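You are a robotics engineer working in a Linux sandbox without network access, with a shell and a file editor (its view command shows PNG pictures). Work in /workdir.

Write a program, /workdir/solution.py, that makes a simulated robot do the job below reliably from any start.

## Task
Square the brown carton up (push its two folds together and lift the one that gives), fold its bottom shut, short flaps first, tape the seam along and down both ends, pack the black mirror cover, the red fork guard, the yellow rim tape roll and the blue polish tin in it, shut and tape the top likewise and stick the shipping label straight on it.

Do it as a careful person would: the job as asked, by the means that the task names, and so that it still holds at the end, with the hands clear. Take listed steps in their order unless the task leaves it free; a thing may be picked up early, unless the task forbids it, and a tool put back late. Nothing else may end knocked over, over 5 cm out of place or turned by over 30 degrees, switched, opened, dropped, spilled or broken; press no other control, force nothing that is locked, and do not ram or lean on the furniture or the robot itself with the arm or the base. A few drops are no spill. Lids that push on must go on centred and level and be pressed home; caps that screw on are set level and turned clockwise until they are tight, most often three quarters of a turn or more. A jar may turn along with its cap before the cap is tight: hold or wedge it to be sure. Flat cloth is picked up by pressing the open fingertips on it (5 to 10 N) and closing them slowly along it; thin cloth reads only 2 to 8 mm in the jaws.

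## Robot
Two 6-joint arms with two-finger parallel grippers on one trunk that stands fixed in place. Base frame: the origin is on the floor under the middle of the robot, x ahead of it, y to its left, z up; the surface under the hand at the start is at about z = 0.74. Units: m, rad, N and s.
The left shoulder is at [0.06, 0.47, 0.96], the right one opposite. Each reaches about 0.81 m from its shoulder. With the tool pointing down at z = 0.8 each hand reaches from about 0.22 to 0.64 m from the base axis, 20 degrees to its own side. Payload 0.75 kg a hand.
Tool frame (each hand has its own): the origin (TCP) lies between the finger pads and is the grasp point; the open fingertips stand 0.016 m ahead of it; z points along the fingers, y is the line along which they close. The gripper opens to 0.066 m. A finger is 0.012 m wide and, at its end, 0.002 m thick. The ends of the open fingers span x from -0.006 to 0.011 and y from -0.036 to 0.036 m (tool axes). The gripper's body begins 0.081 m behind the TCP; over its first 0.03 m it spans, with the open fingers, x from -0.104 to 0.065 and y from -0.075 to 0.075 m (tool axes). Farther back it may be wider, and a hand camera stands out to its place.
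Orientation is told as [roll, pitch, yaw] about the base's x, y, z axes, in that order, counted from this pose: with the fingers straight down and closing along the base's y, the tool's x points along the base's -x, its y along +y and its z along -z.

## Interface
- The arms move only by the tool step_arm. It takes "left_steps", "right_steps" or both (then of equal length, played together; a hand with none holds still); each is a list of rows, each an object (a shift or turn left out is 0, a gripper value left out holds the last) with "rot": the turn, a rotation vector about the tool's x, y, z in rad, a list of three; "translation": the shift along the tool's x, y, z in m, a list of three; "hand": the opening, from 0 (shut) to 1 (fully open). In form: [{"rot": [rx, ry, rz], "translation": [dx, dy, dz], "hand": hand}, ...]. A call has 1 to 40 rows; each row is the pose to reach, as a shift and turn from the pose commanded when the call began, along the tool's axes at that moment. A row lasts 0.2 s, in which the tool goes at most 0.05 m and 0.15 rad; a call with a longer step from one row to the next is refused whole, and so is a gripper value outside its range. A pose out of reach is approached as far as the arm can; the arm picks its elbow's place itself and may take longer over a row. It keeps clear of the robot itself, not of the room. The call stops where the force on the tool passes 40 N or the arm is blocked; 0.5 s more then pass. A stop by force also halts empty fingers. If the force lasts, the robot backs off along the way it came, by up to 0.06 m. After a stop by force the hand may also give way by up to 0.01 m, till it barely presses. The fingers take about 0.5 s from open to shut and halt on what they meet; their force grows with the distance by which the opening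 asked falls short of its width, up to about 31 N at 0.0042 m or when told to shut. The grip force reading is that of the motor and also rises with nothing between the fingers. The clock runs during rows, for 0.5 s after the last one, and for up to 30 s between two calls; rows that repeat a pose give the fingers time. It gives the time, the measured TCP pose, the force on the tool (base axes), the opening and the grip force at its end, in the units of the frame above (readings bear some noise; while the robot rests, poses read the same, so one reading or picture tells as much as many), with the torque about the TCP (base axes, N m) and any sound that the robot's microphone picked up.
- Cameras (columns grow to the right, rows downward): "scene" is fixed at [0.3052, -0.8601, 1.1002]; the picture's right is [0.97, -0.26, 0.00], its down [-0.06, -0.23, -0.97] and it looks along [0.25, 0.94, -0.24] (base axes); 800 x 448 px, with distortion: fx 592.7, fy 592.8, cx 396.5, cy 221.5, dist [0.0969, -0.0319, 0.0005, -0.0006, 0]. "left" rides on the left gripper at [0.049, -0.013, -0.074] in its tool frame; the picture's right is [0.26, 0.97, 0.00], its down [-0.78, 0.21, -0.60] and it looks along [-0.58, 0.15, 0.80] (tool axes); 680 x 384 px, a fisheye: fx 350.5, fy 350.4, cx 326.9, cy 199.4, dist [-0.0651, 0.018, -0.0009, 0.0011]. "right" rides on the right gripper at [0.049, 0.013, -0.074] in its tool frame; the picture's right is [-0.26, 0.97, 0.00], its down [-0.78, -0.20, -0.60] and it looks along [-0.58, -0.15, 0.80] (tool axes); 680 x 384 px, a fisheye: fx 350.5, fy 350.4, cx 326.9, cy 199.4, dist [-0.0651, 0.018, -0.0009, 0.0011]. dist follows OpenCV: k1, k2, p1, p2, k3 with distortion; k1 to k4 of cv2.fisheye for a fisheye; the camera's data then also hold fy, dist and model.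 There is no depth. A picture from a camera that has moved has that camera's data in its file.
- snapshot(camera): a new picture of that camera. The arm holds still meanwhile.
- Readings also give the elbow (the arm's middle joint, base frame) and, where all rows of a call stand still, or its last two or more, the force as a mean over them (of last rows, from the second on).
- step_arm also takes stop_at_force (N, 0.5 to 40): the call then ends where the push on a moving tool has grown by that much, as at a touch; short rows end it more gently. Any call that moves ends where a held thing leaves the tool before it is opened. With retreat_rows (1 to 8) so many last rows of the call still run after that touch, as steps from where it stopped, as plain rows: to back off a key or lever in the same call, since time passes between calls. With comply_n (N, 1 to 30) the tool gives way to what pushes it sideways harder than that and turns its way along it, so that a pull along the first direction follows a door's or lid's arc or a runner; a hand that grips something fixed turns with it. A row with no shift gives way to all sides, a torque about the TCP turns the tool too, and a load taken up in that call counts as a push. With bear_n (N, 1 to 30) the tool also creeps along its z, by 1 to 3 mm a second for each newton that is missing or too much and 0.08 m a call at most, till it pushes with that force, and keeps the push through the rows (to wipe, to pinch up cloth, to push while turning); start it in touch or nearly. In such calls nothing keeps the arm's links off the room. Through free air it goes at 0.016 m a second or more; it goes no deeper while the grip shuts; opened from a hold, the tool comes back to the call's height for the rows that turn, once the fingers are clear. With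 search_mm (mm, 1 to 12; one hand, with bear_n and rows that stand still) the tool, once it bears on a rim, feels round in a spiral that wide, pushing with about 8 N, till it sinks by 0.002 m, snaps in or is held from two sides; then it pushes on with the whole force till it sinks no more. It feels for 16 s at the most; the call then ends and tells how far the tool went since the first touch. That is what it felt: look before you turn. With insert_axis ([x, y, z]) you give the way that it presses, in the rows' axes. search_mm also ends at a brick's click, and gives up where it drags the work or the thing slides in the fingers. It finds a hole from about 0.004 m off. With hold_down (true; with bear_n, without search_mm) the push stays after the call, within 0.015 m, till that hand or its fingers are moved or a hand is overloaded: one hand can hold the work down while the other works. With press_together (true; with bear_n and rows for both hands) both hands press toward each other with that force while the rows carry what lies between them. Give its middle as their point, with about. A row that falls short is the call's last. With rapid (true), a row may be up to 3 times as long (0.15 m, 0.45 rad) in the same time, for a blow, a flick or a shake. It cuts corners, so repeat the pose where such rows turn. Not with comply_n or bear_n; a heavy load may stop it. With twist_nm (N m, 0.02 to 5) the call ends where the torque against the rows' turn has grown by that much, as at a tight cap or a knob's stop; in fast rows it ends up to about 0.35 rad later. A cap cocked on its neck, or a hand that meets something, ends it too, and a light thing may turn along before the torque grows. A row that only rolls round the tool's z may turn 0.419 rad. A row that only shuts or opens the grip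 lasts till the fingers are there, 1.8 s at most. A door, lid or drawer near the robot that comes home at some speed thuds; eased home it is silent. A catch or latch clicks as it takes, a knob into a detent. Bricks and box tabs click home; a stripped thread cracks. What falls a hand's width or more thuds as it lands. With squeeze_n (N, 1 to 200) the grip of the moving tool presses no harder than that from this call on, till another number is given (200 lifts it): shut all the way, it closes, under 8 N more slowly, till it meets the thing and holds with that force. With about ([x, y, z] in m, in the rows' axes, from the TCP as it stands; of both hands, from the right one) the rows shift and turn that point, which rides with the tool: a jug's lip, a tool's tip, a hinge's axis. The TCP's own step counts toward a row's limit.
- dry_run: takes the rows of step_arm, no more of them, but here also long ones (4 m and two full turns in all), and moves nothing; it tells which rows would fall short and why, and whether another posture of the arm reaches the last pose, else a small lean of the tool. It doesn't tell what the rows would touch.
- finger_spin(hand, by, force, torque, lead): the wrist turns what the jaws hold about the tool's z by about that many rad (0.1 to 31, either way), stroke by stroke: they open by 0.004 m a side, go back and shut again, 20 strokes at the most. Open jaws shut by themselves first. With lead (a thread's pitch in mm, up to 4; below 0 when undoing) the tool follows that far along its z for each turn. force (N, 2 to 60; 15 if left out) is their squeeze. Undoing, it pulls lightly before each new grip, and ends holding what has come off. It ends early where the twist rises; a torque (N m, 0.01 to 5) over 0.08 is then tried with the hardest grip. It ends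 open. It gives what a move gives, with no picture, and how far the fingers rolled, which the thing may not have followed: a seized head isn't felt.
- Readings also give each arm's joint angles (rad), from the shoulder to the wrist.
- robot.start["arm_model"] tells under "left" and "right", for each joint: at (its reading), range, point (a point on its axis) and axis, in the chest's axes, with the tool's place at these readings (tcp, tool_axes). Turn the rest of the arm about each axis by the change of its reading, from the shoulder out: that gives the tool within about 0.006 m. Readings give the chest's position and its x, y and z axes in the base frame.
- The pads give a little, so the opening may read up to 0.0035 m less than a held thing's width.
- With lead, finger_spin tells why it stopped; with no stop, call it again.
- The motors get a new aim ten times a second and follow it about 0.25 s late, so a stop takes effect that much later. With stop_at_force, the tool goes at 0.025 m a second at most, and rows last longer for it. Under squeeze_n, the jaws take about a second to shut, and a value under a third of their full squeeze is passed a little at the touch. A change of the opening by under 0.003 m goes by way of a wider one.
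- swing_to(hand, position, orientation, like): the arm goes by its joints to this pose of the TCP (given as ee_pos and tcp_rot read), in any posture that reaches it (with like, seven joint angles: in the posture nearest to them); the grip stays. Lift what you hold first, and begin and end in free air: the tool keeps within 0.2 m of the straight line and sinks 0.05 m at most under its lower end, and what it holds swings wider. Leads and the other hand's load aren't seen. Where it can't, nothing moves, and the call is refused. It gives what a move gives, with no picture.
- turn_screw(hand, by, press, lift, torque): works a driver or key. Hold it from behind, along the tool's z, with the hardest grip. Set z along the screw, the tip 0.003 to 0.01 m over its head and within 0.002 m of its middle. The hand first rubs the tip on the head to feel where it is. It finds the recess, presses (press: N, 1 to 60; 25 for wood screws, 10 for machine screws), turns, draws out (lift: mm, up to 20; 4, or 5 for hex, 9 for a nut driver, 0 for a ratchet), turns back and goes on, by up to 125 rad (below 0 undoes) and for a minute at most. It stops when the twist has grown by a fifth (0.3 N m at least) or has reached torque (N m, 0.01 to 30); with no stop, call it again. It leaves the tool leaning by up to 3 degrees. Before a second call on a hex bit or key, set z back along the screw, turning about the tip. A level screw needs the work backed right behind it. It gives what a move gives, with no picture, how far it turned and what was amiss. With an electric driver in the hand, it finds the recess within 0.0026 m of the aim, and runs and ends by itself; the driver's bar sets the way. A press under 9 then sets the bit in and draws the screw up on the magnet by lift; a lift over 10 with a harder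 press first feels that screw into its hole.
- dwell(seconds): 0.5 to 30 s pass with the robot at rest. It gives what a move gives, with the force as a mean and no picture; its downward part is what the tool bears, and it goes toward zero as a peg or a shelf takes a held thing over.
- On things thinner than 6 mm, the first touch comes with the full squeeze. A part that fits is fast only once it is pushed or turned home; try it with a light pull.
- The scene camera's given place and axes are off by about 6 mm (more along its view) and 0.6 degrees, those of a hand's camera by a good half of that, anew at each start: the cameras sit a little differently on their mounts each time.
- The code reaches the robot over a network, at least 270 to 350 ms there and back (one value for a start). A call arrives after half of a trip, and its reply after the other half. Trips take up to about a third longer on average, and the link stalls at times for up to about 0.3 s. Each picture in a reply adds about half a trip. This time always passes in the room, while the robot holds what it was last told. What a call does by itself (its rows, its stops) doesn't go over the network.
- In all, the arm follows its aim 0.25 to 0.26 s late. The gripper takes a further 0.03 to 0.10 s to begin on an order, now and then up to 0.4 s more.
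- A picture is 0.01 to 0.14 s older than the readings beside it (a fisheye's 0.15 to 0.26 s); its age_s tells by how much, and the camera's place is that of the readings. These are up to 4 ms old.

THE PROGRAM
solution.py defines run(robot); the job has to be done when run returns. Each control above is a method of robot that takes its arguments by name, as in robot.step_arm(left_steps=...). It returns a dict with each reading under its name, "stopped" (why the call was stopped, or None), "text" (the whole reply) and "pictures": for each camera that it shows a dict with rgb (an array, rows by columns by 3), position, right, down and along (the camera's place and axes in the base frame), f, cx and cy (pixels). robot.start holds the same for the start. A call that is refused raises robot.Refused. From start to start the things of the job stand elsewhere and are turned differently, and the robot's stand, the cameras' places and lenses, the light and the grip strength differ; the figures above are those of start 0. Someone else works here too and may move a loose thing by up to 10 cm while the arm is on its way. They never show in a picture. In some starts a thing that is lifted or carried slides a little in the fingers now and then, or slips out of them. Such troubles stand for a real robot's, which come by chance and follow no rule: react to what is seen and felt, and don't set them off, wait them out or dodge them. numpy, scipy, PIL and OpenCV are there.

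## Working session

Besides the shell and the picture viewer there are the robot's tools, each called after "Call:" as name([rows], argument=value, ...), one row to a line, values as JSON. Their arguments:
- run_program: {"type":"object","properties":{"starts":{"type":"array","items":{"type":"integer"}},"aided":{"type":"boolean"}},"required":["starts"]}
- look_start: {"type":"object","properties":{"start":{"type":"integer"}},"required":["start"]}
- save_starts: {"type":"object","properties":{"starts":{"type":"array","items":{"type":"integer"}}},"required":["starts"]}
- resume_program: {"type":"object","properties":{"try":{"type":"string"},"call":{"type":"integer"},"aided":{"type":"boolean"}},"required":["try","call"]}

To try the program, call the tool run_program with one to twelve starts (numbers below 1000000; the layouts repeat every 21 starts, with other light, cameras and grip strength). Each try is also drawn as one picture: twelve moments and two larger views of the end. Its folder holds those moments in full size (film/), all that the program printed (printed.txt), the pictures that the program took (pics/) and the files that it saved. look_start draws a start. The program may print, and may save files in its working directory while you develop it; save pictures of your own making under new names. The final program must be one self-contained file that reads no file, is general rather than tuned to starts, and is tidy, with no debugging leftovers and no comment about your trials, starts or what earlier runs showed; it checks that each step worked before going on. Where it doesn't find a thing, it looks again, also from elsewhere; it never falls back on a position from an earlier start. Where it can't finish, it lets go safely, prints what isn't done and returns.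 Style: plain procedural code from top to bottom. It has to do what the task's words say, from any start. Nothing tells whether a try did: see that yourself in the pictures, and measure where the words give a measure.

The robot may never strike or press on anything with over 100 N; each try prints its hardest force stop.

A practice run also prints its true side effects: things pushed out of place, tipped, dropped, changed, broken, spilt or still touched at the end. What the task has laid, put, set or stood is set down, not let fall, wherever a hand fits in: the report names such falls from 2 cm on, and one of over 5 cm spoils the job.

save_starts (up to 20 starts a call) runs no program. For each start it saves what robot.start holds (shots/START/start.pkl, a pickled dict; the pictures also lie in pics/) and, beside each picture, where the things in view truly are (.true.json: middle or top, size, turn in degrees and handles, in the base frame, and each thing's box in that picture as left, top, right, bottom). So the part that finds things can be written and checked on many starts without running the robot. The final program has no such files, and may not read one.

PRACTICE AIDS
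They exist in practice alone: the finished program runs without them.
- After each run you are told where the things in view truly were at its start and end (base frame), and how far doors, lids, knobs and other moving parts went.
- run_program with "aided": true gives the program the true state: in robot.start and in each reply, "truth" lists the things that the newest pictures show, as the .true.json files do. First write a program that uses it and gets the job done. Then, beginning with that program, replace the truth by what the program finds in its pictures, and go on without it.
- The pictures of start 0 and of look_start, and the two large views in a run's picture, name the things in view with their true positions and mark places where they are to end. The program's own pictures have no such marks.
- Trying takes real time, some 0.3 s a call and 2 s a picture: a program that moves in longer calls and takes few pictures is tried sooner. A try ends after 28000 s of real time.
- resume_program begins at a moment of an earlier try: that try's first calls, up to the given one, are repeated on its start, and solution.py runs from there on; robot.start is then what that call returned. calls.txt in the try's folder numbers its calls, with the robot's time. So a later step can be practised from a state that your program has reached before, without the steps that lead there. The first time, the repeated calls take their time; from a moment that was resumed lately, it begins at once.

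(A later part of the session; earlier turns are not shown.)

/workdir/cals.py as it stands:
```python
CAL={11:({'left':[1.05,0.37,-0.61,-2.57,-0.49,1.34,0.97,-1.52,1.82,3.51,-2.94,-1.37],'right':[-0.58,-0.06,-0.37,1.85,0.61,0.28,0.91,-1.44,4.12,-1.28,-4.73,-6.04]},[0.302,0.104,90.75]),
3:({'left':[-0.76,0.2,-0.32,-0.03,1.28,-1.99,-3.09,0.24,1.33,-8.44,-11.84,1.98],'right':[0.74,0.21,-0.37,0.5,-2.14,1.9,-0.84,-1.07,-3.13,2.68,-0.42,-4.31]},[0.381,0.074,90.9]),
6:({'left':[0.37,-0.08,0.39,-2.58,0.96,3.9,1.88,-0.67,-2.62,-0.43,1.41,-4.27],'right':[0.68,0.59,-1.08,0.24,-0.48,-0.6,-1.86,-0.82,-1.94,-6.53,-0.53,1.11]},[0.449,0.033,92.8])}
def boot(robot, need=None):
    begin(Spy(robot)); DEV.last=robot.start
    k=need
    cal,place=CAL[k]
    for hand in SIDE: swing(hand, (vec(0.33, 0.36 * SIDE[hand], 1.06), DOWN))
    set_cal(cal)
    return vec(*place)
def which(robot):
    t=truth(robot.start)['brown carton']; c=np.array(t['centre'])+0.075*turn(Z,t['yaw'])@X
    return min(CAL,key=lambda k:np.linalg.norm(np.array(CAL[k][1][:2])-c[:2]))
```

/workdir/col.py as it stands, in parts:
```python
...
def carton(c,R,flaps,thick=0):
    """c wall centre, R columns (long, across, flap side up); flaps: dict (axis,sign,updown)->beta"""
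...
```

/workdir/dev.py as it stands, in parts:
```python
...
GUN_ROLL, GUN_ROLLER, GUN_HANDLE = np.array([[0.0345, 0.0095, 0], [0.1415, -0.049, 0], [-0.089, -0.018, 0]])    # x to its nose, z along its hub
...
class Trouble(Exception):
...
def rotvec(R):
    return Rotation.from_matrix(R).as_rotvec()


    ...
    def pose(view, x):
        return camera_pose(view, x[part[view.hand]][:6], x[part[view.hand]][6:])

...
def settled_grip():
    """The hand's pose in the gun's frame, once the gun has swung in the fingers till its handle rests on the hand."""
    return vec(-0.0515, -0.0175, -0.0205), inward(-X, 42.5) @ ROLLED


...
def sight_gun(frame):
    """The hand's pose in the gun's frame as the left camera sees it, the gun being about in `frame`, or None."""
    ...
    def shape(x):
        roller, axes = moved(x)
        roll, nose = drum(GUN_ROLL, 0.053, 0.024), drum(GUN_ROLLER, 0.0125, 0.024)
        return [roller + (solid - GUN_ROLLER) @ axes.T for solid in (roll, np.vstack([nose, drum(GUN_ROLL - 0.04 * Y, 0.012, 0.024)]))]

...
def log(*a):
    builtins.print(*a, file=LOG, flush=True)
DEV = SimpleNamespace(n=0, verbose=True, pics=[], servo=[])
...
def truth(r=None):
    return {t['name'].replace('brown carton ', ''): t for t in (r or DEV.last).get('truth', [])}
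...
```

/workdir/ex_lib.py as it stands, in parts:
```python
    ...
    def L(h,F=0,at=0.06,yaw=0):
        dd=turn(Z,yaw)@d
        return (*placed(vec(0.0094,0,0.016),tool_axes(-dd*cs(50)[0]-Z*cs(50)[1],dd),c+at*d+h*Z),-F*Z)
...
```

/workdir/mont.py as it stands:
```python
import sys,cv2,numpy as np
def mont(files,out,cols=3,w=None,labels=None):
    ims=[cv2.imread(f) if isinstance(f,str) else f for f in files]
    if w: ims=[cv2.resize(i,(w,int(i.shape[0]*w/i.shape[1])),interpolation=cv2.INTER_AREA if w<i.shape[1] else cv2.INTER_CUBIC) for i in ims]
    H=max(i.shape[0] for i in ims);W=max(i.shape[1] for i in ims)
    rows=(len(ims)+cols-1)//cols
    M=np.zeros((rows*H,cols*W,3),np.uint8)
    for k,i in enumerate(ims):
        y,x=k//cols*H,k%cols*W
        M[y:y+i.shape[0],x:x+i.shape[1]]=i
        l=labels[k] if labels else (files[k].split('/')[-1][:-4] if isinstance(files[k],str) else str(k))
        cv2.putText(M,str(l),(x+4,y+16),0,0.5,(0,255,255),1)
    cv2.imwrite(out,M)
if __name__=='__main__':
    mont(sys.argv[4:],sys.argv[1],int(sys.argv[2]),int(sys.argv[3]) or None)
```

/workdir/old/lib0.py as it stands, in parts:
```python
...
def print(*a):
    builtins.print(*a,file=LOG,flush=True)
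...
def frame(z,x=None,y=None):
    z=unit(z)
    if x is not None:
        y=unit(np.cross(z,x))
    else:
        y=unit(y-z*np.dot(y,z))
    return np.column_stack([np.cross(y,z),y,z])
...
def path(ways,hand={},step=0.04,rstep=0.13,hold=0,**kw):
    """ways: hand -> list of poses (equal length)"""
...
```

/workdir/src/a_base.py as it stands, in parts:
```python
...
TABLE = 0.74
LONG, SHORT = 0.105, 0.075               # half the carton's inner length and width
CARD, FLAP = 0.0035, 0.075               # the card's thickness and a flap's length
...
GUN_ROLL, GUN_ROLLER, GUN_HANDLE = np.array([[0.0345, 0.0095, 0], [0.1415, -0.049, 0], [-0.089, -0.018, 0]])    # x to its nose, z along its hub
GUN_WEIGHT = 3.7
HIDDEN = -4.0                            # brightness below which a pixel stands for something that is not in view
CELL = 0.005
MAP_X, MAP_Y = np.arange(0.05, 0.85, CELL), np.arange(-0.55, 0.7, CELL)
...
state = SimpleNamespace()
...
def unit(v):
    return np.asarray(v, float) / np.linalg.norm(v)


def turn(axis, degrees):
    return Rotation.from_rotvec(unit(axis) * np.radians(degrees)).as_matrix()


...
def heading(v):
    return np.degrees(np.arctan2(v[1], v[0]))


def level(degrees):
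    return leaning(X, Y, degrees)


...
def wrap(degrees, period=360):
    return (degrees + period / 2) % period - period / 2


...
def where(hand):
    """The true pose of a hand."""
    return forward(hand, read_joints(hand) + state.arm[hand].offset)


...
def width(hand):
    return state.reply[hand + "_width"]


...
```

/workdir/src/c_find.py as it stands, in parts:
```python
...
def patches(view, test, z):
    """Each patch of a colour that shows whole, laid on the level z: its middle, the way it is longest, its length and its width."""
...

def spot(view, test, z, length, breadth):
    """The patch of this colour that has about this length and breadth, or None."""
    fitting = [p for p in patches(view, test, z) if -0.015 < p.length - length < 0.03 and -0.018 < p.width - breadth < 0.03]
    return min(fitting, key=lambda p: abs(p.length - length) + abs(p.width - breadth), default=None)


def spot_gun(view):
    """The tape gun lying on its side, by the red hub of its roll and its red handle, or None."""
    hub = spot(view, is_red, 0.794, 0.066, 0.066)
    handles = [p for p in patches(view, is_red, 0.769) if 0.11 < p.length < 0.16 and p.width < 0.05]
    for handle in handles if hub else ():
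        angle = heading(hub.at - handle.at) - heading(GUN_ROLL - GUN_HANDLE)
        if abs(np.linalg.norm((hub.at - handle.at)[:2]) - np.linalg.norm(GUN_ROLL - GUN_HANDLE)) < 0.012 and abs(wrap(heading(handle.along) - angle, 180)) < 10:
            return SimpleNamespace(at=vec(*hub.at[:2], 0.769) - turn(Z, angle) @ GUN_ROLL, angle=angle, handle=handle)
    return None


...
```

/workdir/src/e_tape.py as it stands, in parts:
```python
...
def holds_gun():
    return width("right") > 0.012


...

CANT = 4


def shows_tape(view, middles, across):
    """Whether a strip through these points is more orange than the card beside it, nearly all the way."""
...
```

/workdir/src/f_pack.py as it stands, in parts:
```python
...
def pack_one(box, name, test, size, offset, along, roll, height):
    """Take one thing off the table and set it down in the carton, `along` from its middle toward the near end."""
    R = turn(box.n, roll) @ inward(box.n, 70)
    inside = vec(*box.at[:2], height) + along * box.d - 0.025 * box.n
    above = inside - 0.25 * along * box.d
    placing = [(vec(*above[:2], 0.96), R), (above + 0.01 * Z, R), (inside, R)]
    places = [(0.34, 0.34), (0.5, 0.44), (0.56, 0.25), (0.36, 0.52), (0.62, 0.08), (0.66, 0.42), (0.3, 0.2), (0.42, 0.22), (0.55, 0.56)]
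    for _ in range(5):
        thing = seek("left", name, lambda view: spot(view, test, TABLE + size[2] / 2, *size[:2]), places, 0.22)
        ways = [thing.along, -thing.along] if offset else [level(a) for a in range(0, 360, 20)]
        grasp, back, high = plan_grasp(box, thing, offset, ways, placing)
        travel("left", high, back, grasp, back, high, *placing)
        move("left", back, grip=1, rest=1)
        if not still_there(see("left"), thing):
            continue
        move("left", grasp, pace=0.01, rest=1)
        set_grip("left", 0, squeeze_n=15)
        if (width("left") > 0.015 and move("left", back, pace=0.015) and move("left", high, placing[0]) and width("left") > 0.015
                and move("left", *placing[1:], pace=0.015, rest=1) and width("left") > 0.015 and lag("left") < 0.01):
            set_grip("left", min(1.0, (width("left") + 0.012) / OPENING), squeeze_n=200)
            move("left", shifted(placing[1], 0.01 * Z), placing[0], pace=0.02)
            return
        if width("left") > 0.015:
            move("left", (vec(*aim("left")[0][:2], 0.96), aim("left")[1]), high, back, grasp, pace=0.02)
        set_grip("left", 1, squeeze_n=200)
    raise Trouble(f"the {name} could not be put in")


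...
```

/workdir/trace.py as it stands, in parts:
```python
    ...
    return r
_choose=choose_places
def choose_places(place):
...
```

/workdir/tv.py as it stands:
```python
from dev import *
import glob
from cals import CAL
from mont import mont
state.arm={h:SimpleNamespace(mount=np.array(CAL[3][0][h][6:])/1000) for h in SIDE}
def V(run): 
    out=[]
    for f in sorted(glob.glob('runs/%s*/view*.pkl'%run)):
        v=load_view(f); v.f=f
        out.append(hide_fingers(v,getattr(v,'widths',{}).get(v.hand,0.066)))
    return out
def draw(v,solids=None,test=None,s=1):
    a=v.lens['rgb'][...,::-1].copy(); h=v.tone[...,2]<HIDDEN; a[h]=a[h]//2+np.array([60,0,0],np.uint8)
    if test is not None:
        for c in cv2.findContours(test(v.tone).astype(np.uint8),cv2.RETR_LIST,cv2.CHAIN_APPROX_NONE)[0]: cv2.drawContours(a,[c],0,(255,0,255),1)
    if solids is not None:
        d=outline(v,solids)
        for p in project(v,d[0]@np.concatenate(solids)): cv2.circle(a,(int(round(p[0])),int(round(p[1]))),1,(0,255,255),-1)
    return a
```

View /workdir/tmp/m1.png

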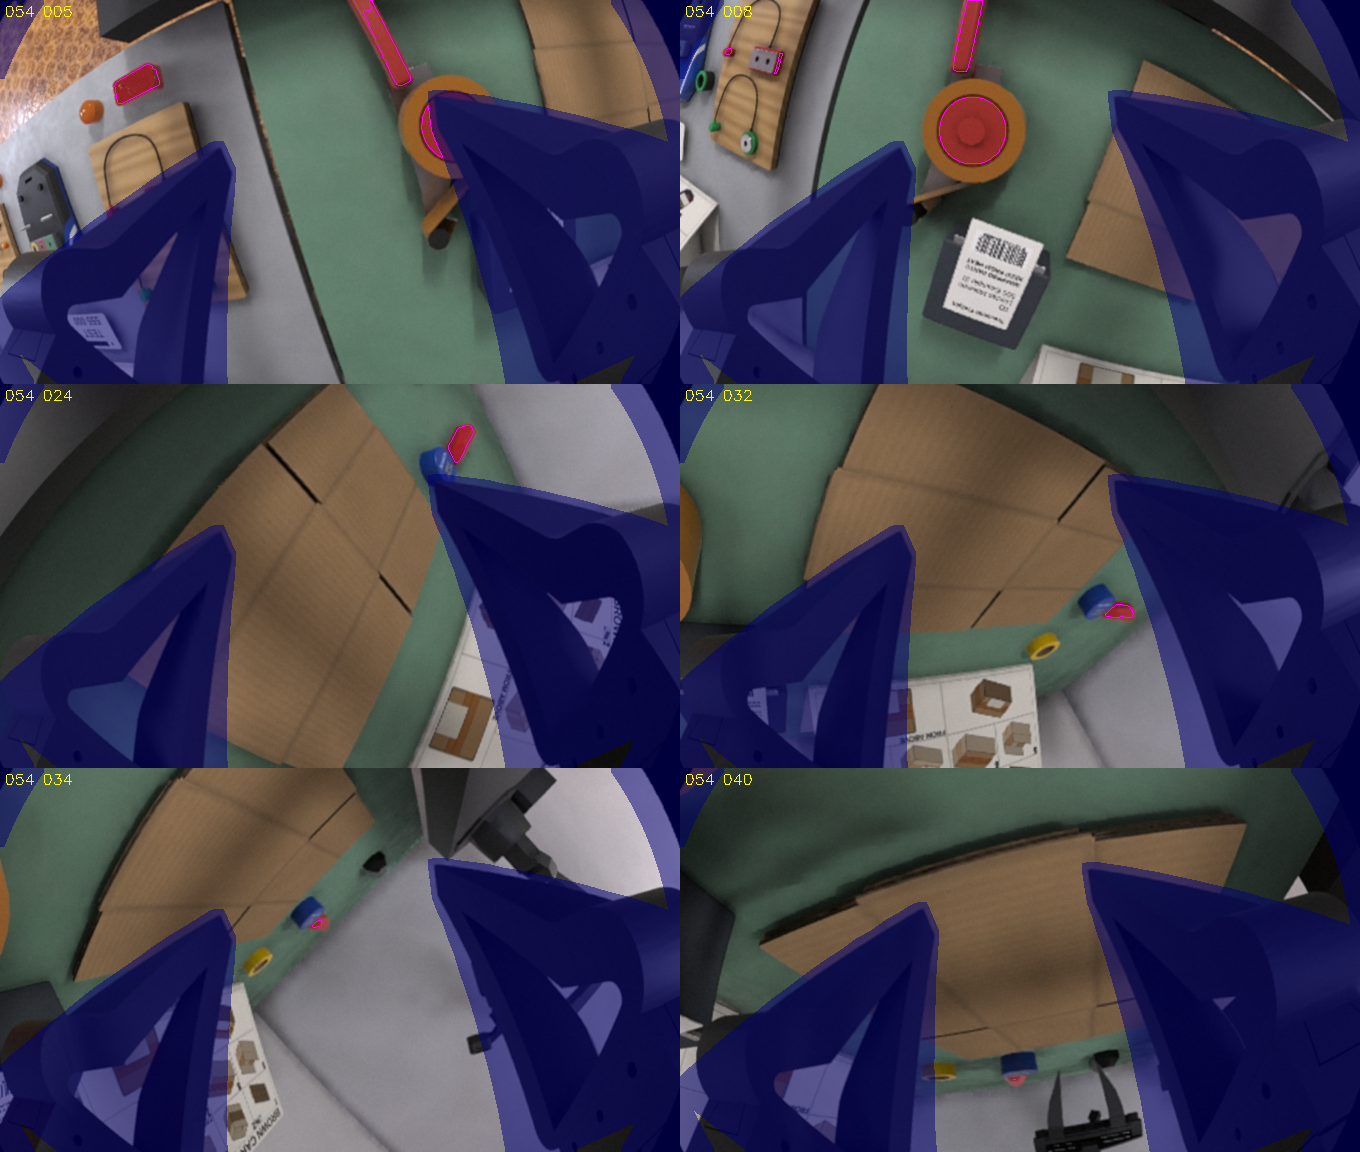

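```bash
cd /workdir; cat exp_tape2.py | head -70; cat > tmp/t4.py <<'EOF'
import sys; sys.path.insert(0,'/workdir')
from tv import *
ims=[];L=[]
for v in V('050')[:9]:
    g=[t for n,t in v.T.items() if 'gun' in n]
    print(v.f[-7:-4],v.hand,v.pose[0].round(3),g and g[0], hasattr(v,'hands'))
    ims.append(draw(v,None,is_tape)); L.append(v.f[-7:-4])
mont(ims[:6],'tmp/m1.png',2,None,L[:6])
EOF
python3 tmp/t4.py 2>&1 | cut -c1-330 | head -30; grep -n "def gun_truth\|def gunframe\|def true_gun\|def held" -A12 ex_lib.py | head -60
```

```text
def run(robot):
    global GUN_TOOL
    resume(robot)
    W=('carton',)
    c=vec(0.357,-0.034,0.9205); d=turn(Z,160)@X; n=np.cross(d,Z); e=c-d*0.1085; f=c+d*0.1085; r=0.012
    def step(tag,*P,pace=0.01,fit=False):
        ok=move('right',*P,pace=pace,rest=2); look('left'); snap(); show(tag,W,'r'); look('right')
        p,el,sk,tl=gun_true(); log('      roller d %.0f n %.0f z %.0f  el %.1f skew %.1f tilt %.1f'%((p-f)@d*1e3,(p-e)@n*1e3,(p-e)[2]*1e3,el,sk,tl))
        if fit: gun_fit()
        if not ok: raise Trouble
    GUN_TOOL=(vec(-51.2,-17.2,-20.6)/1000,tool_axes(vec(cs(43)[0],0,-cs(43)[1]),X))
    A=66
    try:
        step('top',gunpose(f-0.03*d+0.012*Z,d,A,-4*Z),gunpose(f-0.005*d+0.012*Z,d,A,-4*Z))
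        step('corner',gunpose(f+0.018*d+0.010*Z,d,A,-2*Z))
        step('corner',gunpose(f+0.02*d-0.005*Z,d,A))
        step('corner',gunpose(f+0.01*d-0.007*Z,d,A,-3*d))
        step('down',gunpose(f+0.008*d-0.035*Z,d,A,-4*d))
        step('down',gunpose(f+0.008*d-0.055*Z,d,A,-4*d))
        for al in (50,42,34):
            step('cut',gunpose(f+0.008*d-0.055*Z,d,al,-3*d))
        step('off',gunpose(f+0.035*d-0.055*Z,d,35),gunpose(f+0.035*d+0.03*Z,d,35))
    except Trouble: pass
    move('left',shifted(aim('left'),0.08*Z))
    move('right',shifted(aim('right'),vec(0.1,-0.25,0.05)))
    move('left',(vec(0.26,0.12,1.04),turn(Z,-40)@turn(Y,-25)@DOWN),rest=2); look('left')
    move('left',(vec(0.21,0.05,0.99),turn(Z,-20)@turn(Y,-10)@DOWN),rest=2); look('left')
009 right [ 0.37  -0.305  0.997] {'name': 'red tape gun', 'centre': [0.373, -0.28, 0.89], 'size': [0.307, 0.125, 0.058], 'yaw': 7.0, 'tilt': 38, 'foot_top_z': [0.773, 1.008], 'handles': [[0.303, -0.307, 0.948]]} True
013 left [0.223 0.014 0.889] {'name': 'red tape gun', 'centre': [0.374, -0.279, 0.892], 'size': [0.307, 0.125, 0.058], 'yaw': 8.0, 'tilt': 38, 'foot_top_z': [0.775, 1.009], 'handles': [[0.303, -0.306, 0.949]]} True
017 left [0.223 0.014 0.889] {'name': 'red tape gun', 'centre': [0.531, -0.097, 1.023], 'size': [0.307, 0.125, 0.058], 'yaw': -21.0, 'tilt': 90, 'foot_top_z': [0.864, 1.182], 'handles': [[0.505, -0.087, 1.114]]} True
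019 right [ 0.474 -0.146  1.097] {'name': 'red tape gun', 'centre': [0.531, -0.097, 1.023], 'size': [0.307, 0.125, 0.058], 'yaw': -20.0, 'tilt': 90, 'foot_top_z': [0.864, 1.183], 'handles': [[0.506, -0.087, 1.115]]} True
021 left [0.223 0.015 0.889] {'name': 'red tape gun', 'centre': [0.543, -0.087, 0.936], 'size': [0.307, 0.125, 0.058], 'yaw': 43.0, 'tilt': 91, 'foot_top_z': [0.782, 1.091], 'handles': [[0.525, -0.082, 1.029]]} True
023 right [ 0.492 -0.14   1.011] {'name': 'red tape gun', 'centre': [0.543, -0.087, 0.936], 'size': [0.307, 0.125, 0.058], 'yaw': 43.0, 'tilt': 91, 'foot_top_z': [0.781, 1.09], 'handles': [[0.525, -0.082, 1.029]]} True
025 left [0.222 0.015 0.889] {'name': 'red tape gun', 'centre': [0.516, -0.078, 0.935], 'size': [0.307, 0.125, 0.058], 'yaw': -30.0, 'tilt': 89, 'foot_top_z': [0.776, 1.094], 'handles': [[0.492, -0.068, 1.027]]} True
027 right [ 0.46  -0.127  1.011] {'name': 'red tape gun', 'centre': [0.516, -0.078, 0.935], 'size': [0.307, 0.125, 0.058], 'yaw': -30.0, 'tilt': 89, 'foot_top_z': [0.776, 1.094], 'handles': [[0.492, -0.068, 1.027]]} True
029 left [0.222 0.015 0.889] {'name': 'red tape gun', 'centre': [0.511, -0.077, 0.983], 'size': [0.307, 0.125, 0.058], 'yaw': -31.0, 'tilt': 88, 'foot_top_z': [0.822, 1.143], 'handles': [[0.485, -0.066, 1.074]]} True
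```

View /workdir/tmp/m1.png

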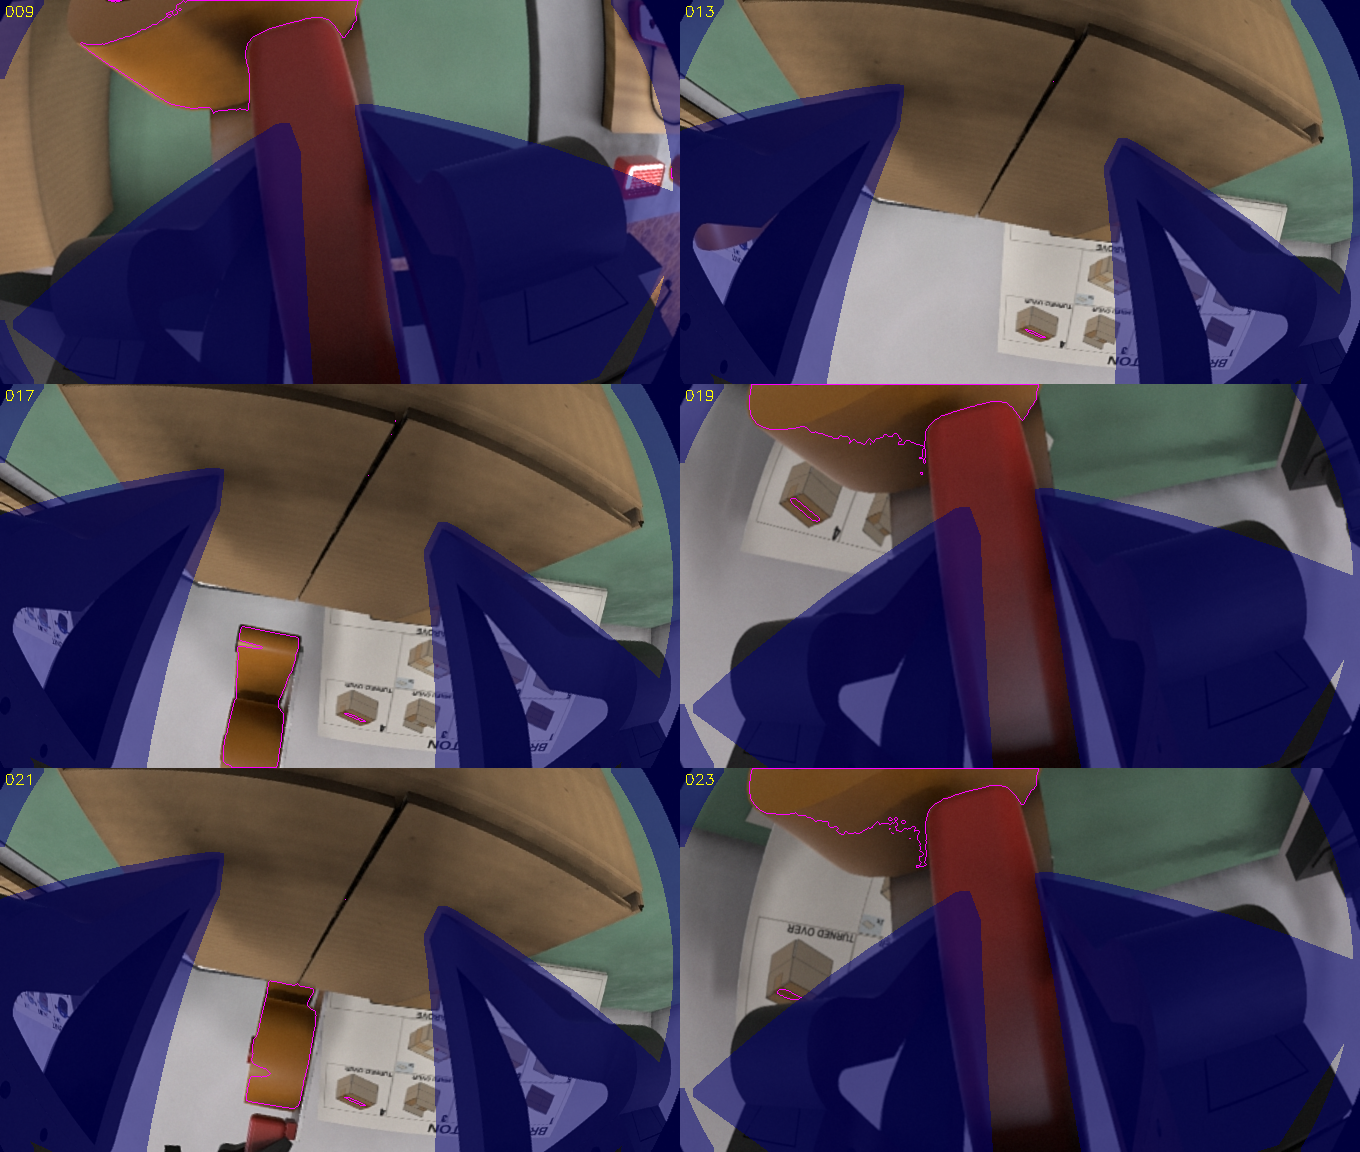

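```bash
cd /workdir; grep -n "gun_true" -A14 ex_lib.py | head -40; cat > tmp/t5.py <<'EOF'
import sys; sys.path.insert(0,'/workdir')
import dev
from tv import *
ims=[];L=[]
for r,k in (('050',17),('046',17),('046',15),('046',19)):
  for v in V(r):
    if int(v.f[-7:-4])!=k or v.hand!='left': continue
    dev.see=lambda h:v; dev.where=lambda h:v.hands[h]
    held=settled_grip(); tcp,R=v.hands['right']; axes=R@held[1].T; frame=(tcp-axes@(held[0]-GUN_ROLLER),axes)
    _f=dev.fit_shape
    def F(views,shape,*a):
        r=_f(views,shape,*a); print('fit',r); ims.append(draw(v,shape(r[0]))); ims.append(draw(v,shape([0,0,0]))); return r
    dev.fit_shape=F
    h=dev.sight_gun(frame); dev.fit_shape=_f
    print(r,k,frame[0],h and (h[0]*1000,np.degrees(rotvec(h[1]@held[1].T))))
mont([cv2.resize(i[170:384,170:420],None,fx=2.4,fy=2.4,interpolation=cv2.INTER_CUBIC) for i in ims[:4]],'tmp/m1.png',2,None,None)
EOF
python3 tmp/t5.py 2>&1 | cut -c1-330 | head -30
```

```text
79:def gun_true():
80-    t=truth().get('red tape gun')
81-    if not t: return None
82-    p,R=where('right'); c=np.array(t['centre']); v=unit(c-np.array(t['handles'][0]))
83-    b0=R[:,1]*np.sign(R[:,1]@v); hub=unit(np.cross(v,b0)); a=turn(hub,-10.5)@v
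84-    Rg=np.column_stack([a,np.cross(hub,a),hub]); at=R.T@a
85-    return c+Rg@ROLLER,np.degrees(np.arctan2(at[0],at[2])),np.degrees(np.arcsin(a@b0)),np.degrees(np.arcsin(hub[2]))
86-def hugp(s,c,ax,phi,e,F=0,gap=0,load=0):
87-    u=turn(Z,ax)@X; up=turn(u,phi)@Z
88-    R=tool_axes(-s*u*cs(e)[0]-up*cs(e)[1],up*cs(e)[0]-s*u*cs(e)[1])
89-    return (*placed(vec(0.0042+0.0052*np.clip(e/10,-1,1),0,0.016),R,c+s*u*(0.0785+gap)),-s*u*F+load*Z)
90-def both(f,*a,**k): return {h:f(s,*a,**k) for h,s in SIDE.items()}
91-def splay_pose(s,c,n,beta,r,el,F=0,hinge=0.8455):
92-    out=s*n; f=out*cs(beta)[1]+Z*cs(beta)[0]; m=out*cs(beta)[0]-Z*cs(beta)[1]
93-    R=tool_axes(-out*cs(el)[0]-Z*cs(el)[1],-out)
--
122:        p,el,sk,tl=gun_true(); log('      roller d %.0f n %.0f z %.0f  el %.1f skew %.1f tilt %.1f'%((p-e)@d*1e3,(p-e)@n*1e3,(p-e)[2]*1e3,el,sk,tl))
123-        if fit: gun_fit()
124-        if not ok: raise Trouble
125-    A=58
126-    step('over',gunpose(e-d*0.035+0.03*Z,d,6),pace=0.03,fit=True)
127-    step('near',gunpose(e-d*0.03-0.058*Z,d,0),pace=0.02)
128-    step('press',gunpose(e+0.005*d-0.052*Z,d,0,5*d))
129-    step('up',gunpose(e+0.005*d-0.004*Z,d,2,5*d))
130-    step('corner',gunpose(e+0.008*d+0*Z,d,4),gunpose(e+0.008*d+0.018*Z,d,6),gunpose(e+0.018*d+0.016*Z,d,6))
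131-    step('top',gunpose(e+0.02*d+0.012*Z,d,6,1*d-6*Z),gunpose(e+0.08*d+0.012*Z,d,8,-6*Z))
132-    move('left',L(0),L(0.03,0,0.08),pace=0.01)
133-    move('left',shifted(L(0.04,0,0.06,-45),0.09*n),S(0.03,0,0.07)); move('left',S(0),S(0,18),pace=0.012); snap(); show('side',W)
134-    f=f+0.003*n
135-    step('top',gunpose(e+0.15*d+0.012*Z,d,40,-6*Z),gunpose(f-0.03*d+0.012*Z,d,A,-6*Z),gunpose(f-0.003*d+0.012*Z,d,A,-5*Z))
136-    step('corner',gunpose(f+0.028*d+0.010*Z,d,A,-1*Z),gunpose(f+0.028*d-0.012*Z,d,A))
fit (array([ 0.001, -0.009,  0.895]), np.float64(0.8414634146341463))
050 17 [ 0.499 -0.086  0.878] (array([-52.236, -17.5  , -14.841]), array([-0.   , -0.895, -0.   ]))
fit (array([ 0.001, -0.01 ,  1.227]), np.float64(0.8452380952380952))
046 17 [ 0.5   -0.085  0.878] (array([-51.997, -17.5  , -15.092]), array([ 0.   , -1.227,  0.   ]))
```

View /workdir/tmp/m1.png

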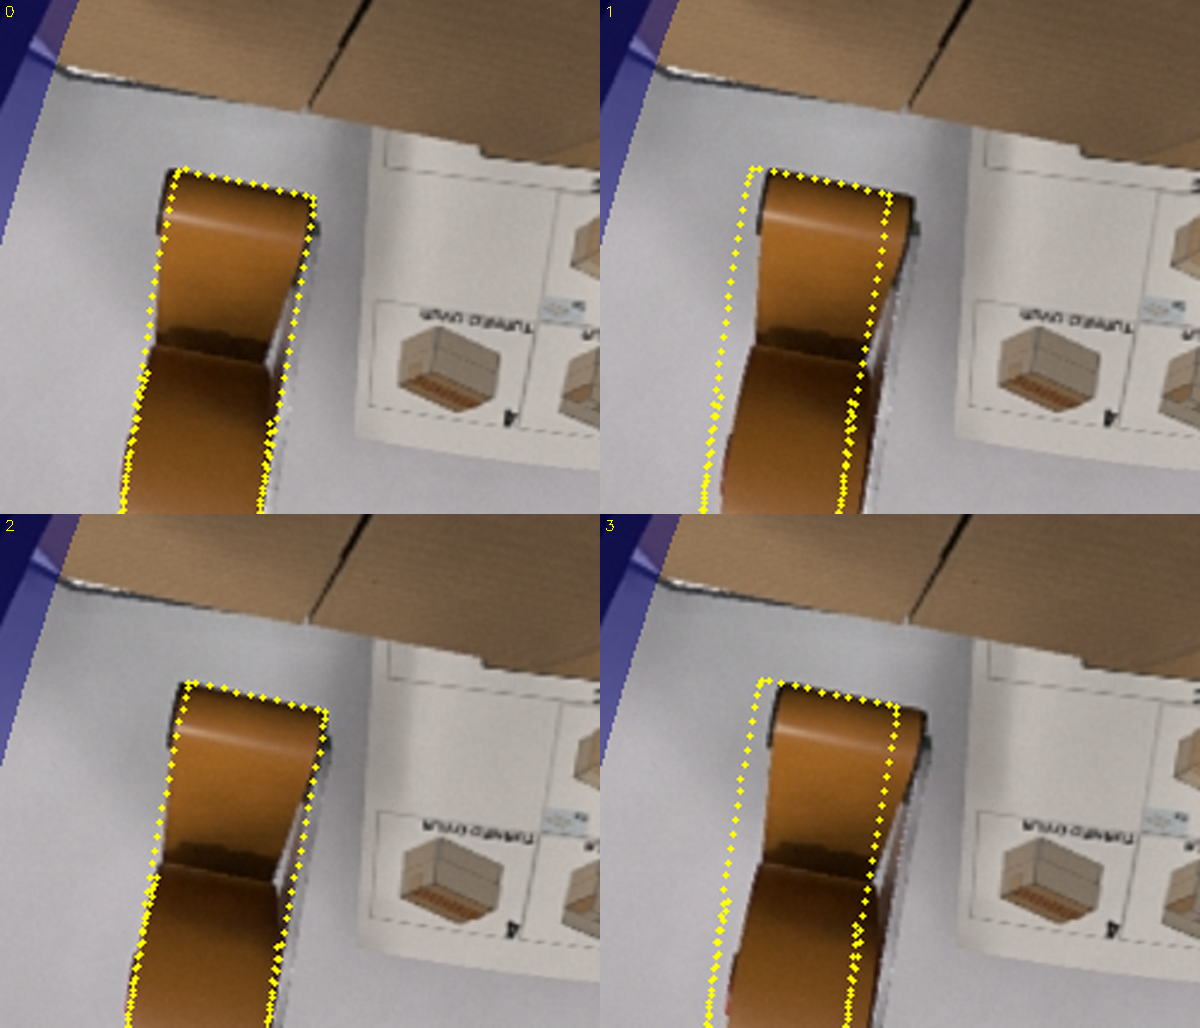

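```bash
cd /workdir; python3 - <<'EOF'
p='src/c_find.py'; s=open(p).read()
s=s.replace('''def spot(view, test, z, length, breadth):
    """The patch of this colour that has about this length and breadth, or None."""
    fitting = [p for p in patches(view, test, z) if -0.015 < p.length - length < 0.03 and -0.018 < p.width - breadth < 0.03]
''','''def spot(view, test, z, length, breadth, allowed=lambda at: at[1] > -0.48):
    """The patch of this colour that has about this length and breadth, or None."""
    fitting = [p for p in patches(view, test, z)
               if -0.015 < p.length - length < 0.03 and -0.018 < p.width - breadth < 0.03 and allowed(p.at)]
''')
s=s.replace('''def spot_gun(view):''','''def beside_carton(at):
    """Whether a place is on the left part of the table, where the goods lie, and outside the carton."""
    return at[1] > -0.08 and max(abs((at - state.box.at) @ state.box.d) - LONG, abs((at - state.box.at) @ state.box.n) - SHORT) > 0.01


def spot_gun(view):''')
open(p,'w').write(s)
p='src/f_pack.py'; s=open(p).read()
s=s.replace("spot(view, test, TABLE + size[2] / 2, *size[:2]), places","spot(view, test, TABLE + size[2] / 2, *size[:2], beside_carton), places")
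open(p,'w').write(s)
p='src/e_tape.py'; s=open(p).read()
s=s.replace("CANT = 4\n\n\n","")
open(p,'w').write(s)
p='src/a_base.py'; s=open(p).read()
s=s.replace("GUN_WEIGHT = 3.7\n","GUN_WEIGHT = 3.7\nCANT = 4\n")
open(p,'w').write(s)
p='trace.py'; s=open(p).read()
s=s.replace('''_choose=choose_places''','''def roller_true():
    T=truth(); t=T.get('red tape gun'); b=T.get('brown carton')
    if b: DEV.carton=b
    b=getattr(DEV,'carton',None)
    if not t or not b or t['centre'][2]<0.8: return ''
    p,R=where('right'); c=np.array(t['centre']); v=unit(c-np.array(t['handles'][0]))
    b0=R[:,1]*np.sign(R[:,1]@v); hub=unit(np.cross(v,b0)); a=turn(hub,-10.5)@v
    Rg=np.column_stack([a,np.cross(hub,a),hub]); at=R.T@a; r=c+Rg@GUN_ROLLER
    d=level(158+wrap(b['yaw']-158,180)); n=np.cross(d,Z); w=np.array(b['centre']); m=w-n*0.0768*np.sign((w-state.box.at)@n); m[2]=state.box.at[2]+CARD/2
    return 'roller d%.0f n%.0f z%.0f el%.1f tilt%.1f box%s/%.0f'%(((r-m)@d+0.1085)*1e3,(r-m)@n*1e3,(r-m)[2]*1e3,np.degrees(np.arctan2(at[0],at[2])),np.degrees(np.arcsin(hub[2])),m[:2].round(3),heading(d))
_move=move
def move(hand,*a,**k):
    r=_move(hand,*a,**k)
    if hand=='right' and state.box and holds_gun() and width('right')<0.03 and roller_true(): log('      #%d'%(BASE+DEV.n),roller_true())
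    return r
_choose=choose_places''')
open(p,'w').write(s)
EOF
./mk
```

```text
(no output)
```

Call:
run_program(starts=[0,4,6,11], aided=true)

```text
start 0: the program ran to its end; ended at 198 s after 98 calls; force stops 0; side effects: none; picture: runs/055_start0/film.png
truly, at the start (base frame, m): brown carton middle [0.426, 0.128, 0.742], turned -71.0 degrees; black mirror cover middle [0.632, 0.313, 0.755], turned -8.0 degrees; brown carton inside top [0.384, 0.114, 0.818], turned -71.0 degrees; red fork guard middle [0.435, 0.402, 0.753], turned 23.0 degrees; yellow rim tape roll middle [0.58, 0.471, 0.75], turned -164.0 degrees; blue polish tin middle [0.699, 0.405, 0.754], turned 161.0 degrees; shipping label middle [0.725, -0.276, 0.815], turned -78.0 degrees; brown carton back bottom flap middle [0.391, -0.042, 0.751], turned to 0.0 degrees (shut 90.0, open 0.0); brown carton front bottom flap middle [0.342, 0.099, 0.742], turned to 0.0 degrees (shut 90.0, open 0.0); brown carton right bottom flap middle [0.405, -0.07, 0.744], turned to -0.0 degrees (shut 90.0, open 0.0); brown carton left bottom flap middle [0.336, 0.129, 0.748], turned to 0.0 degrees (shut 90.0, open 0.0); brown carton back wall middle [0.475, -0.013, 0.751], turned to 178.0 degrees (shut 90.0, open 0.0); brown carton right wall middle [0.485, -0.042, 0.744], turned to 2.0 degrees (shut 90.0, open 0.0); brown carton left wall middle [0.416, 0.157, 0.748], turned to 2.0 degrees (shut 90.0, open 0.0); brown carton back top flap middle [0.559, 0.015, 0.751], turned to 0.0 degrees (shut 90.0, open 0.0); brown carton right top flap middle [0.565, -0.014, 0.744], turned to -0.0 degrees (shut 90.0, open 0.0)
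truly, at the end (base frame, m): brown carton middle [0.39, 0.127, 0.837], turned -96.0 degrees; black mirror cover middle [0.632, 0.313, 0.755], turned -8.0 degrees; red fork guard middle [0.435, 0.402, 0.753], turned 23.0 degrees; yellow rim tape roll middle [0.58, 0.471, 0.75], turned -164.0 degrees; blue polish tin middle [0.699, 0.405, 0.754], turned 161.0 degrees; shipping label middle [0.725, -0.276, 0.815], turned -78.0 degrees; brown carton left bottom flap middle [0.302, 0.104, 0.934], turned to 0.0 degrees (shut 90.0, open 0.0); brown carton front bottom flap middle [0.301, 0.135, 0.837], turned to 1.0 degrees (shut 90.0, open 0.0); brown carton left wall middle [0.387, 0.096, 0.934], turned to 64.0 degrees (shut 90.0, open 0.0); red tape gun middle [0.512, -0.35, 0.769], turned 0.0 degrees; red tail lens middle [0.383, -0.665, 0.752], turned -90.0 degrees; brown carton left top flap middle [0.471, 0.087, 0.934], turned to 0.0 degrees (shut 90.0, open 0.0); brown carton front top flap middle [0.478, 0.117, 0.837], turned to 1.2 degrees (shut 90.0, open 0.0); red tail lamp middle [0.541, -0.654, 0.76], turned -90.0 degrees; red lamp lead middle [0.474, -0.708, 0.761]
truly, parts that move: brown carton back bottom flap turns from 90 (shut) to 0 (open) degrees: 0 at the start, 0 to 0 on the way, 0 at the end; brown carton front bottom flap turns from 90 (shut) to 0 (open) degrees: 0 at the start, 0 to 1.2 on the way, 1 at the end; brown carton right bottom flap turns from 90 (shut) to 0 (open) degrees: -0 at the start, -0 to 1.2 on the way, 1.2 at the end; brown carton left bottom flap turns from 90 (shut) to 0 (open) degrees: 0 at the start, 0 to 0 on the way, 0 at the end; brown carton back wall turns from 90 (shut) to 0 (open) degrees: 178 at the start, 45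 to 178 on the way, 116 at the end; brown carton right wall turns from 90 (shut) to 0 (open) degrees: 2 at the start, 2 to 135 on the way, 64 at the end; brown carton left wall turns from 90 (shut) to 0 (open) degrees: 2 at the start, 2 to 135 on the way, 64 at the end; brown carton back top flap turns from 90 (shut) to 0 (open) degrees: 0 at the start, 0 to 0 on the way, 0 at the end
Stopped: the carton could not be turned. Not done: folding the bottom, taping the bottom, packing, folding the top, taping the top, labelling.

start 4: the program ran to its end; ended at 376 s after 174 calls; force stops 0; side effects: none; picture: runs/055_start4/film.png
truly, at the start (base frame, m): brown carton middle [0.43, 0.095, 0.742], turned -90.0 degrees; black mirror cover middle [0.505, 0.273, 0.755], turned 5.0 degrees; brown carton inside top [0.385, 0.095, 0.818], turned -90.0 degrees; red fork guard middle [0.355, 0.411, 0.753], turned -27.0 degrees; yellow rim tape roll middle [0.632, 0.066, 0.75], turned 138.0 degrees; blue polish tin middle [0.604, 0.199, 0.754], turned -99.0 degrees; shipping label middle [0.585, -0.235, 0.815], turned -90.0 degrees; brown carton left wall middle [0.43, 0.125, 0.748], turned to 2.0 degrees (shut 90.0, open 0.0); brown carton left bottom flap middle [0.345, 0.125, 0.748], turned to 0.0 degrees (shut 90.0, open 0.0); brown carton back bottom flap middle [0.341, -0.055, 0.751], turned to 0.0 degrees (shut 90.0, open 0.0); brown carton left top flap middle [0.515, 0.125, 0.748], turned to 0.0 degrees (shut 90.0, open 0.0); brown carton front bottom flap middle [0.341, 0.095, 0.742], turned to 0.0 degrees (shut 90.0, open 0.0); brown carton right bottom flap middle [0.345, -0.085, 0.744], turned to -0.0 degrees (shut 90.0, open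 0.0); brown carton front top flap middle [0.519, 0.095, 0.742], turned to 0.0 degrees (shut 90.0, open 0.0); brown carton back wall middle [0.43, -0.055, 0.751], turned to 178.0 degrees (shut 90.0, open 0.0); brown carton right wall middle [0.43, -0.085, 0.744], turned to 2.0 degrees (shut 90.0, open 0.0)
truly, at the end (base frame, m): brown carton middle [0.407, 0.068, 0.849], turned -99.0 degrees; black mirror cover middle [0.505, 0.273, 0.755], turned 5.0 degrees; red fork guard middle [0.355, 0.411, 0.753], turned -27.0 degrees; yellow rim tape roll middle [0.632, 0.066, 0.75], turned 138.0 degrees; blue polish tin middle [0.604, 0.199, 0.754], turned -99.0 degrees; shipping label middle [0.585, -0.235, 0.815], turned -90.0 degrees; red tape gun middle [0.414, -0.321, 0.769], turned 10.0 degrees; red tail lens middle [0.283, -0.665, 0.752], turned -90.0 degrees; red tail lamp middle [0.441, -0.654, 0.76], turned -90.0 degrees; brown carton front top flap middle [0.319, 0.082, 0.849], turned to 0.8 degrees (shut 90.0, open 0.0); brown carton back bottom flap middle [0.462, -0.115, 0.848], turned to -28.9 degrees (shut 90.0, open 0.0); brown carton back wall middle [0.382, -0.083, 0.848], turned to 92.5 degrees (shut 90.0, open 0.0); brown carton back top flap middle [0.295, -0.069, 0.848], turned to 0.9 degrees (shut 90.0, open 0.0); red lamp lead middle [0.374, -0.708, 0.761]; brown carton right wall middle [0.394, -0.012, 0.955], turned to 87.5 degrees (shut 90.0, open 0.0); brown carton right top flap middle [0.31, 0.002, 0.955], turned to 0.1 degrees (shut 90.0, open 0.0)
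truly, parts that move: brown carton left wall turns from 90 (shut) to 0 (open) degrees: 2 at the start, 2 to 135 on the way, 87.4 at the end; brown carton left bottom flap turns from 90 (shut) to 0 (open) degrees: 0 at the start, 0 to 148.4 on the way, 88.3 at the end; brown carton back bottom flap turns from 90 (shut) to 0 (open) degrees: 0 at the start, -68.1 to 0 on the way, -28.9 at the end; brown carton left top flap turns from 90 (shut) to 0 (open) degrees: 0 at the start, 0 to 1.3 on the way, 1.2 at the end; brown carton front bottom flap turns from 90 (shut) to 0 (open) degrees: 0 at the start, -68.9 to 0.1 on the way, -29.3 at the end; brown carton right bottom flap turns from 90 (shut) to 0 (open) degrees: -0 at the start, -0 to 142.1 on the way, 84.4 at the end; brown carton front top flap turns from 90 (shut) to 0 (open) degrees: 0 at the start, 0 to 1.4 on the way, 0.8 at the end; brown carton back wall turns from 90 (shut) to 0 (open) degrees: 178 at the start, 45 to 178 on the way, 92.5 at the end
Stopped: the long flaps do not stay open. Not done: folding the bottom, taping the bottom, packing, folding the top, taping the top, labelling.

start 6: the program ran to its end; ended at 387 s after 176 calls; force stops 0; side effects: none; picture: runs/055_start6/film.png
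truly, at the start (base frame, m): brown carton middle [0.447, 0.105, 0.742], turned -88.0 degrees; black mirror cover middle [0.383, 0.372, 0.755], turned 114.0 degrees; brown carton inside top [0.402, 0.103, 0.818], turned -88.0 degrees; red fork guard middle [0.524, 0.421, 0.753], turned 157.0 degrees; yellow rim tape roll middle [0.654, 0.414, 0.75], turned 48.0 degrees; blue polish tin middle [0.567, 0.31, 0.754], turned 28.0 degrees; shipping label middle [0.673, -0.23, 0.815], turned -87.0 degrees; brown carton back bottom flap middle [0.363, -0.048, 0.751], turned to 0.0 degrees (shut 90.0, open 0.0); brown carton right bottom flap middle [0.368, -0.078, 0.744], turned to -0.0 degrees (shut 90.0, open 0.0); brown carton front bottom flap middle [0.358, 0.102, 0.742], turned to 0.0 degrees (shut 90.0, open 0.0); brown carton back wall middle [0.452, -0.045, 0.751], turned to 178.0 degrees (shut 90.0, open 0.0); brown carton left bottom flap middle [0.361, 0.132, 0.748], turned to 0.0 degrees (shut 90.0, open 0.0); brown carton right wall middle [0.453, -0.075, 0.744], turned to 2.0 degrees (shut 90.0, open 0.0); brown carton left wall middle [0.446, 0.135, 0.748], turned to 2.0 degrees (shut 90.0, open 0.0); brown carton back top flap middle [0.541, -0.042, 0.751], turned to 0.0 degrees (shut 90.0, open 0.0); brown carton right top flap middle [0.538, -0.072, 0.744], turned to -0.0 degrees (shut 90.0, open 0.0)
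truly, at the end (base frame, m): brown carton middle [0.387, 0.07, 0.849], turned -83.0 degrees; black mirror cover middle [0.383, 0.372, 0.755], turned 114.0 degrees; red fork guard middle [0.524, 0.421, 0.753], turned 157.0 degrees; yellow rim tape roll middle [0.654, 0.414, 0.75], turned 48.0 degrees; blue polish tin middle [0.567, 0.31, 0.754], turned 28.0 degrees; shipping label middle [0.673, -0.23, 0.815], turned -87.0 degrees; red tape gun middle [0.45, -0.289, 0.769], turned -4.0 degrees; red tail lens middle [0.283, -0.665, 0.752], turned -90.0 degrees; brown carton back top flap middle [0.318, -0.093, 0.848], turned to 1.4 degrees (shut 90.0, open 0.0); red tail lamp middle [0.441, -0.654, 0.76], turned -90.0 degrees; red lamp lead middle [0.375, -0.708, 0.761]; brown carton front bottom flap middle [0.468, 0.099, 0.85], turned to -29.3 degrees (shut 90.0, open 0.0); brown carton front top flap middle [0.299, 0.058, 0.849], turned to 0.9 degrees (shut 90.0, open 0.0); brown carton back wall middle [0.406, -0.083, 0.848], turned to 92.6 degrees (shut 90.0, open 0.0); brown carton right top flap middle [0.313, -0.022, 0.955], turned to 0.2 degrees (shut 90.0, open 0.0); lead board middle [0.467, -0.692, 0.749], turned -90.0 degrees
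truly, parts that move: brown carton back bottom flap turns from 90 (shut) to 0 (open) degrees: 0 at the start, -68.6 to 0 on the way, -28.6 at the end; brown carton right bottom flap turns from 90 (shut) to 0 (open) degrees: -0 at the start, -0 to 142.1 on the way, 84.3 at the end; brown carton front bottom flap turns from 90 (shut) to 0 (open) degrees: 0 at the start, -68.6 to 1.2 on the way, -29.3 at the end; brown carton back wall turns from 90 (shut) to 0 (open) degrees: 178 at the start, 45 to 178 on the way, 92.6 at the end; brown carton left bottom flap turns from 90 (shut) to 0 (open) degrees: 0 at the start, 0 to 148.6 on the way, 88.5 at the end; brown carton right wall turns from 90 (shut) to 0 (open) degrees: 2 at the start, 2 to 135 on the way, 87.4 at the end; brown carton left wall turns from 90 (shut) to 0 (open) degrees: 2 at the start, 2 to 135 on the way, 87.4 at the end; brown carton back top flap turns from 90 (shut) to 0 (open) degrees: 0 at the start, 0 to 1.4 on the way, 1.4 at the end
Stopped: the long flaps do not stay open. Not done: folding the bottom, taping the bottom, packing, folding the top, taping the top, labelling.

start 11: the program ran to its end; ended at 217 s after 118 calls; force stops 0; side effects: none; picture: runs/055_start11/film.png
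truly, at the start (base frame, m): brown carton middle [0.299, 0.18, 0.742], turned -89.0 degrees; black mirror cover middle [0.553, 0.352, 0.755], turned 3.0 degrees; brown carton inside top [0.254, 0.179, 0.818], turned -89.0 degrees; red fork guard middle [0.315, 0.454, 0.753], turned 25.0 degrees; yellow rim tape roll middle [0.622, 0.435, 0.75], turned -134.0 degrees; blue polish tin middle [0.534, 0.205, 0.754], turned -145.0 degrees; shipping label middle [0.588, -0.155, 0.815], turned -86.0 degrees; brown carton back wall middle [0.301, 0.03, 0.751], turned to 178.0 degrees (shut 90.0, open 0.0); brown carton back bottom flap middle [0.212, 0.029, 0.751], turned to 0.0 degrees (shut 90.0, open 0.0); brown carton back top flap middle [0.39, 0.031, 0.751], turned to 0.0 degrees (shut 90.0, open 0.0); brown carton front bottom flap middle [0.21, 0.179, 0.742], turned to 0.0 degrees (shut 90.0, open 0.0); brown carton left wall middle [0.299, 0.21, 0.748], turned to 2.0 degrees (shut 90.0, open 0.0); brown carton front top flap middle [0.388, 0.181, 0.742], turned to 0.0 degrees (shut 90.0, open 0.0); brown carton left bottom flap middle [0.214, 0.209, 0.748], turned to 0.0 degrees (shut 90.0, open 0.0); brown carton left top flap middle [0.384, 0.211, 0.748], turned to 0.0 degrees (shut 90.0, open 0.0); red tape gun middle [0.376, -0.252, 0.769], turned 6.0 degrees
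truly, at the end (base frame, m): black mirror cover middle [0.553, 0.352, 0.755], turned 3.0 degrees; brown carton inside top [0.255, 0.16, 0.818], turned -88.0 degrees; red fork guard middle [0.315, 0.454, 0.753], turned 25.0 degrees; yellow rim tape roll middle [0.622, 0.435, 0.75], turned -134.0 degrees; blue polish tin middle [0.534, 0.205, 0.754], turned -145.0 degrees; shipping label middle [0.588, -0.155, 0.815], turned -86.0 degrees; red tail lamp middle [0.391, -0.554, 0.76], turned -90.0 degrees; red tail lens middle [0.233, -0.565, 0.752], turned -90.0 degrees; red lamp lead middle [0.325, -0.608, 0.761]; red tape gun middle [0.376, -0.252, 0.769], turned 6.0 degrees; lead board middle [0.417, -0.592, 0.749], turned -90.0 degrees; green lamp lead middle [0.454, -0.608, 0.761]; brown carton left wall middle [0.298, 0.192, 0.748], turned to 2.0 degrees (shut 90.0, open 0.0); red plug middle [0.391, -0.659, 0.764], turned -90.0 degrees; brown carton left top flap middle [0.383, 0.195, 0.748], turned to 0.1 degrees (shut 90.0, open 0.0); green indicator lamp middle [0.521, -0.554, 0.76], turned -90.0 degrees
truly, parts that move: brown carton back wall turns from 90 (shut) to 0 (open) degrees: 178 at the start, 177.9 to 178 on the way, 178 at the end; brown carton back bottom flap turns from 90 (shut) to 0 (open) degrees: 0 at the start, 0 to 0.1 on the way, 0.1 at the end; brown carton back top flap turns from 90 (shut) to 0 (open) degrees: 0 at the start, 0 to 0.1 on the way, 0.1 at the end; brown carton front bottom flap turns from 90 (shut) to 0 (open) degrees: 0 at the start, 0 to 0.9 on the way, 0.9 at the end; brown carton left wall turns from 90 (shut) to 0 (open) degrees: 2 at the start, 2 to 2.1 on the way, 2 at the end; brown carton front top flap turns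 from 90 (shut) to 0 (open) degrees: 0 at the start, 0 to 0 on the way, -0 at the end; brown carton left bottom flap turns from 90 (shut) to 0 (open) degrees: 0 at the start, -1 to 0 on the way, -1 at the end; brown carton left top flap turns from 90 (shut) to 0 (open) degrees: 0 at the start, 0 to 0.1 on the way, 0.1 at the end
Stopped: the carton could not be turned. Not done: folding the bottom, taping the bottom, packing, folding the top, taping the top, labelling.
```

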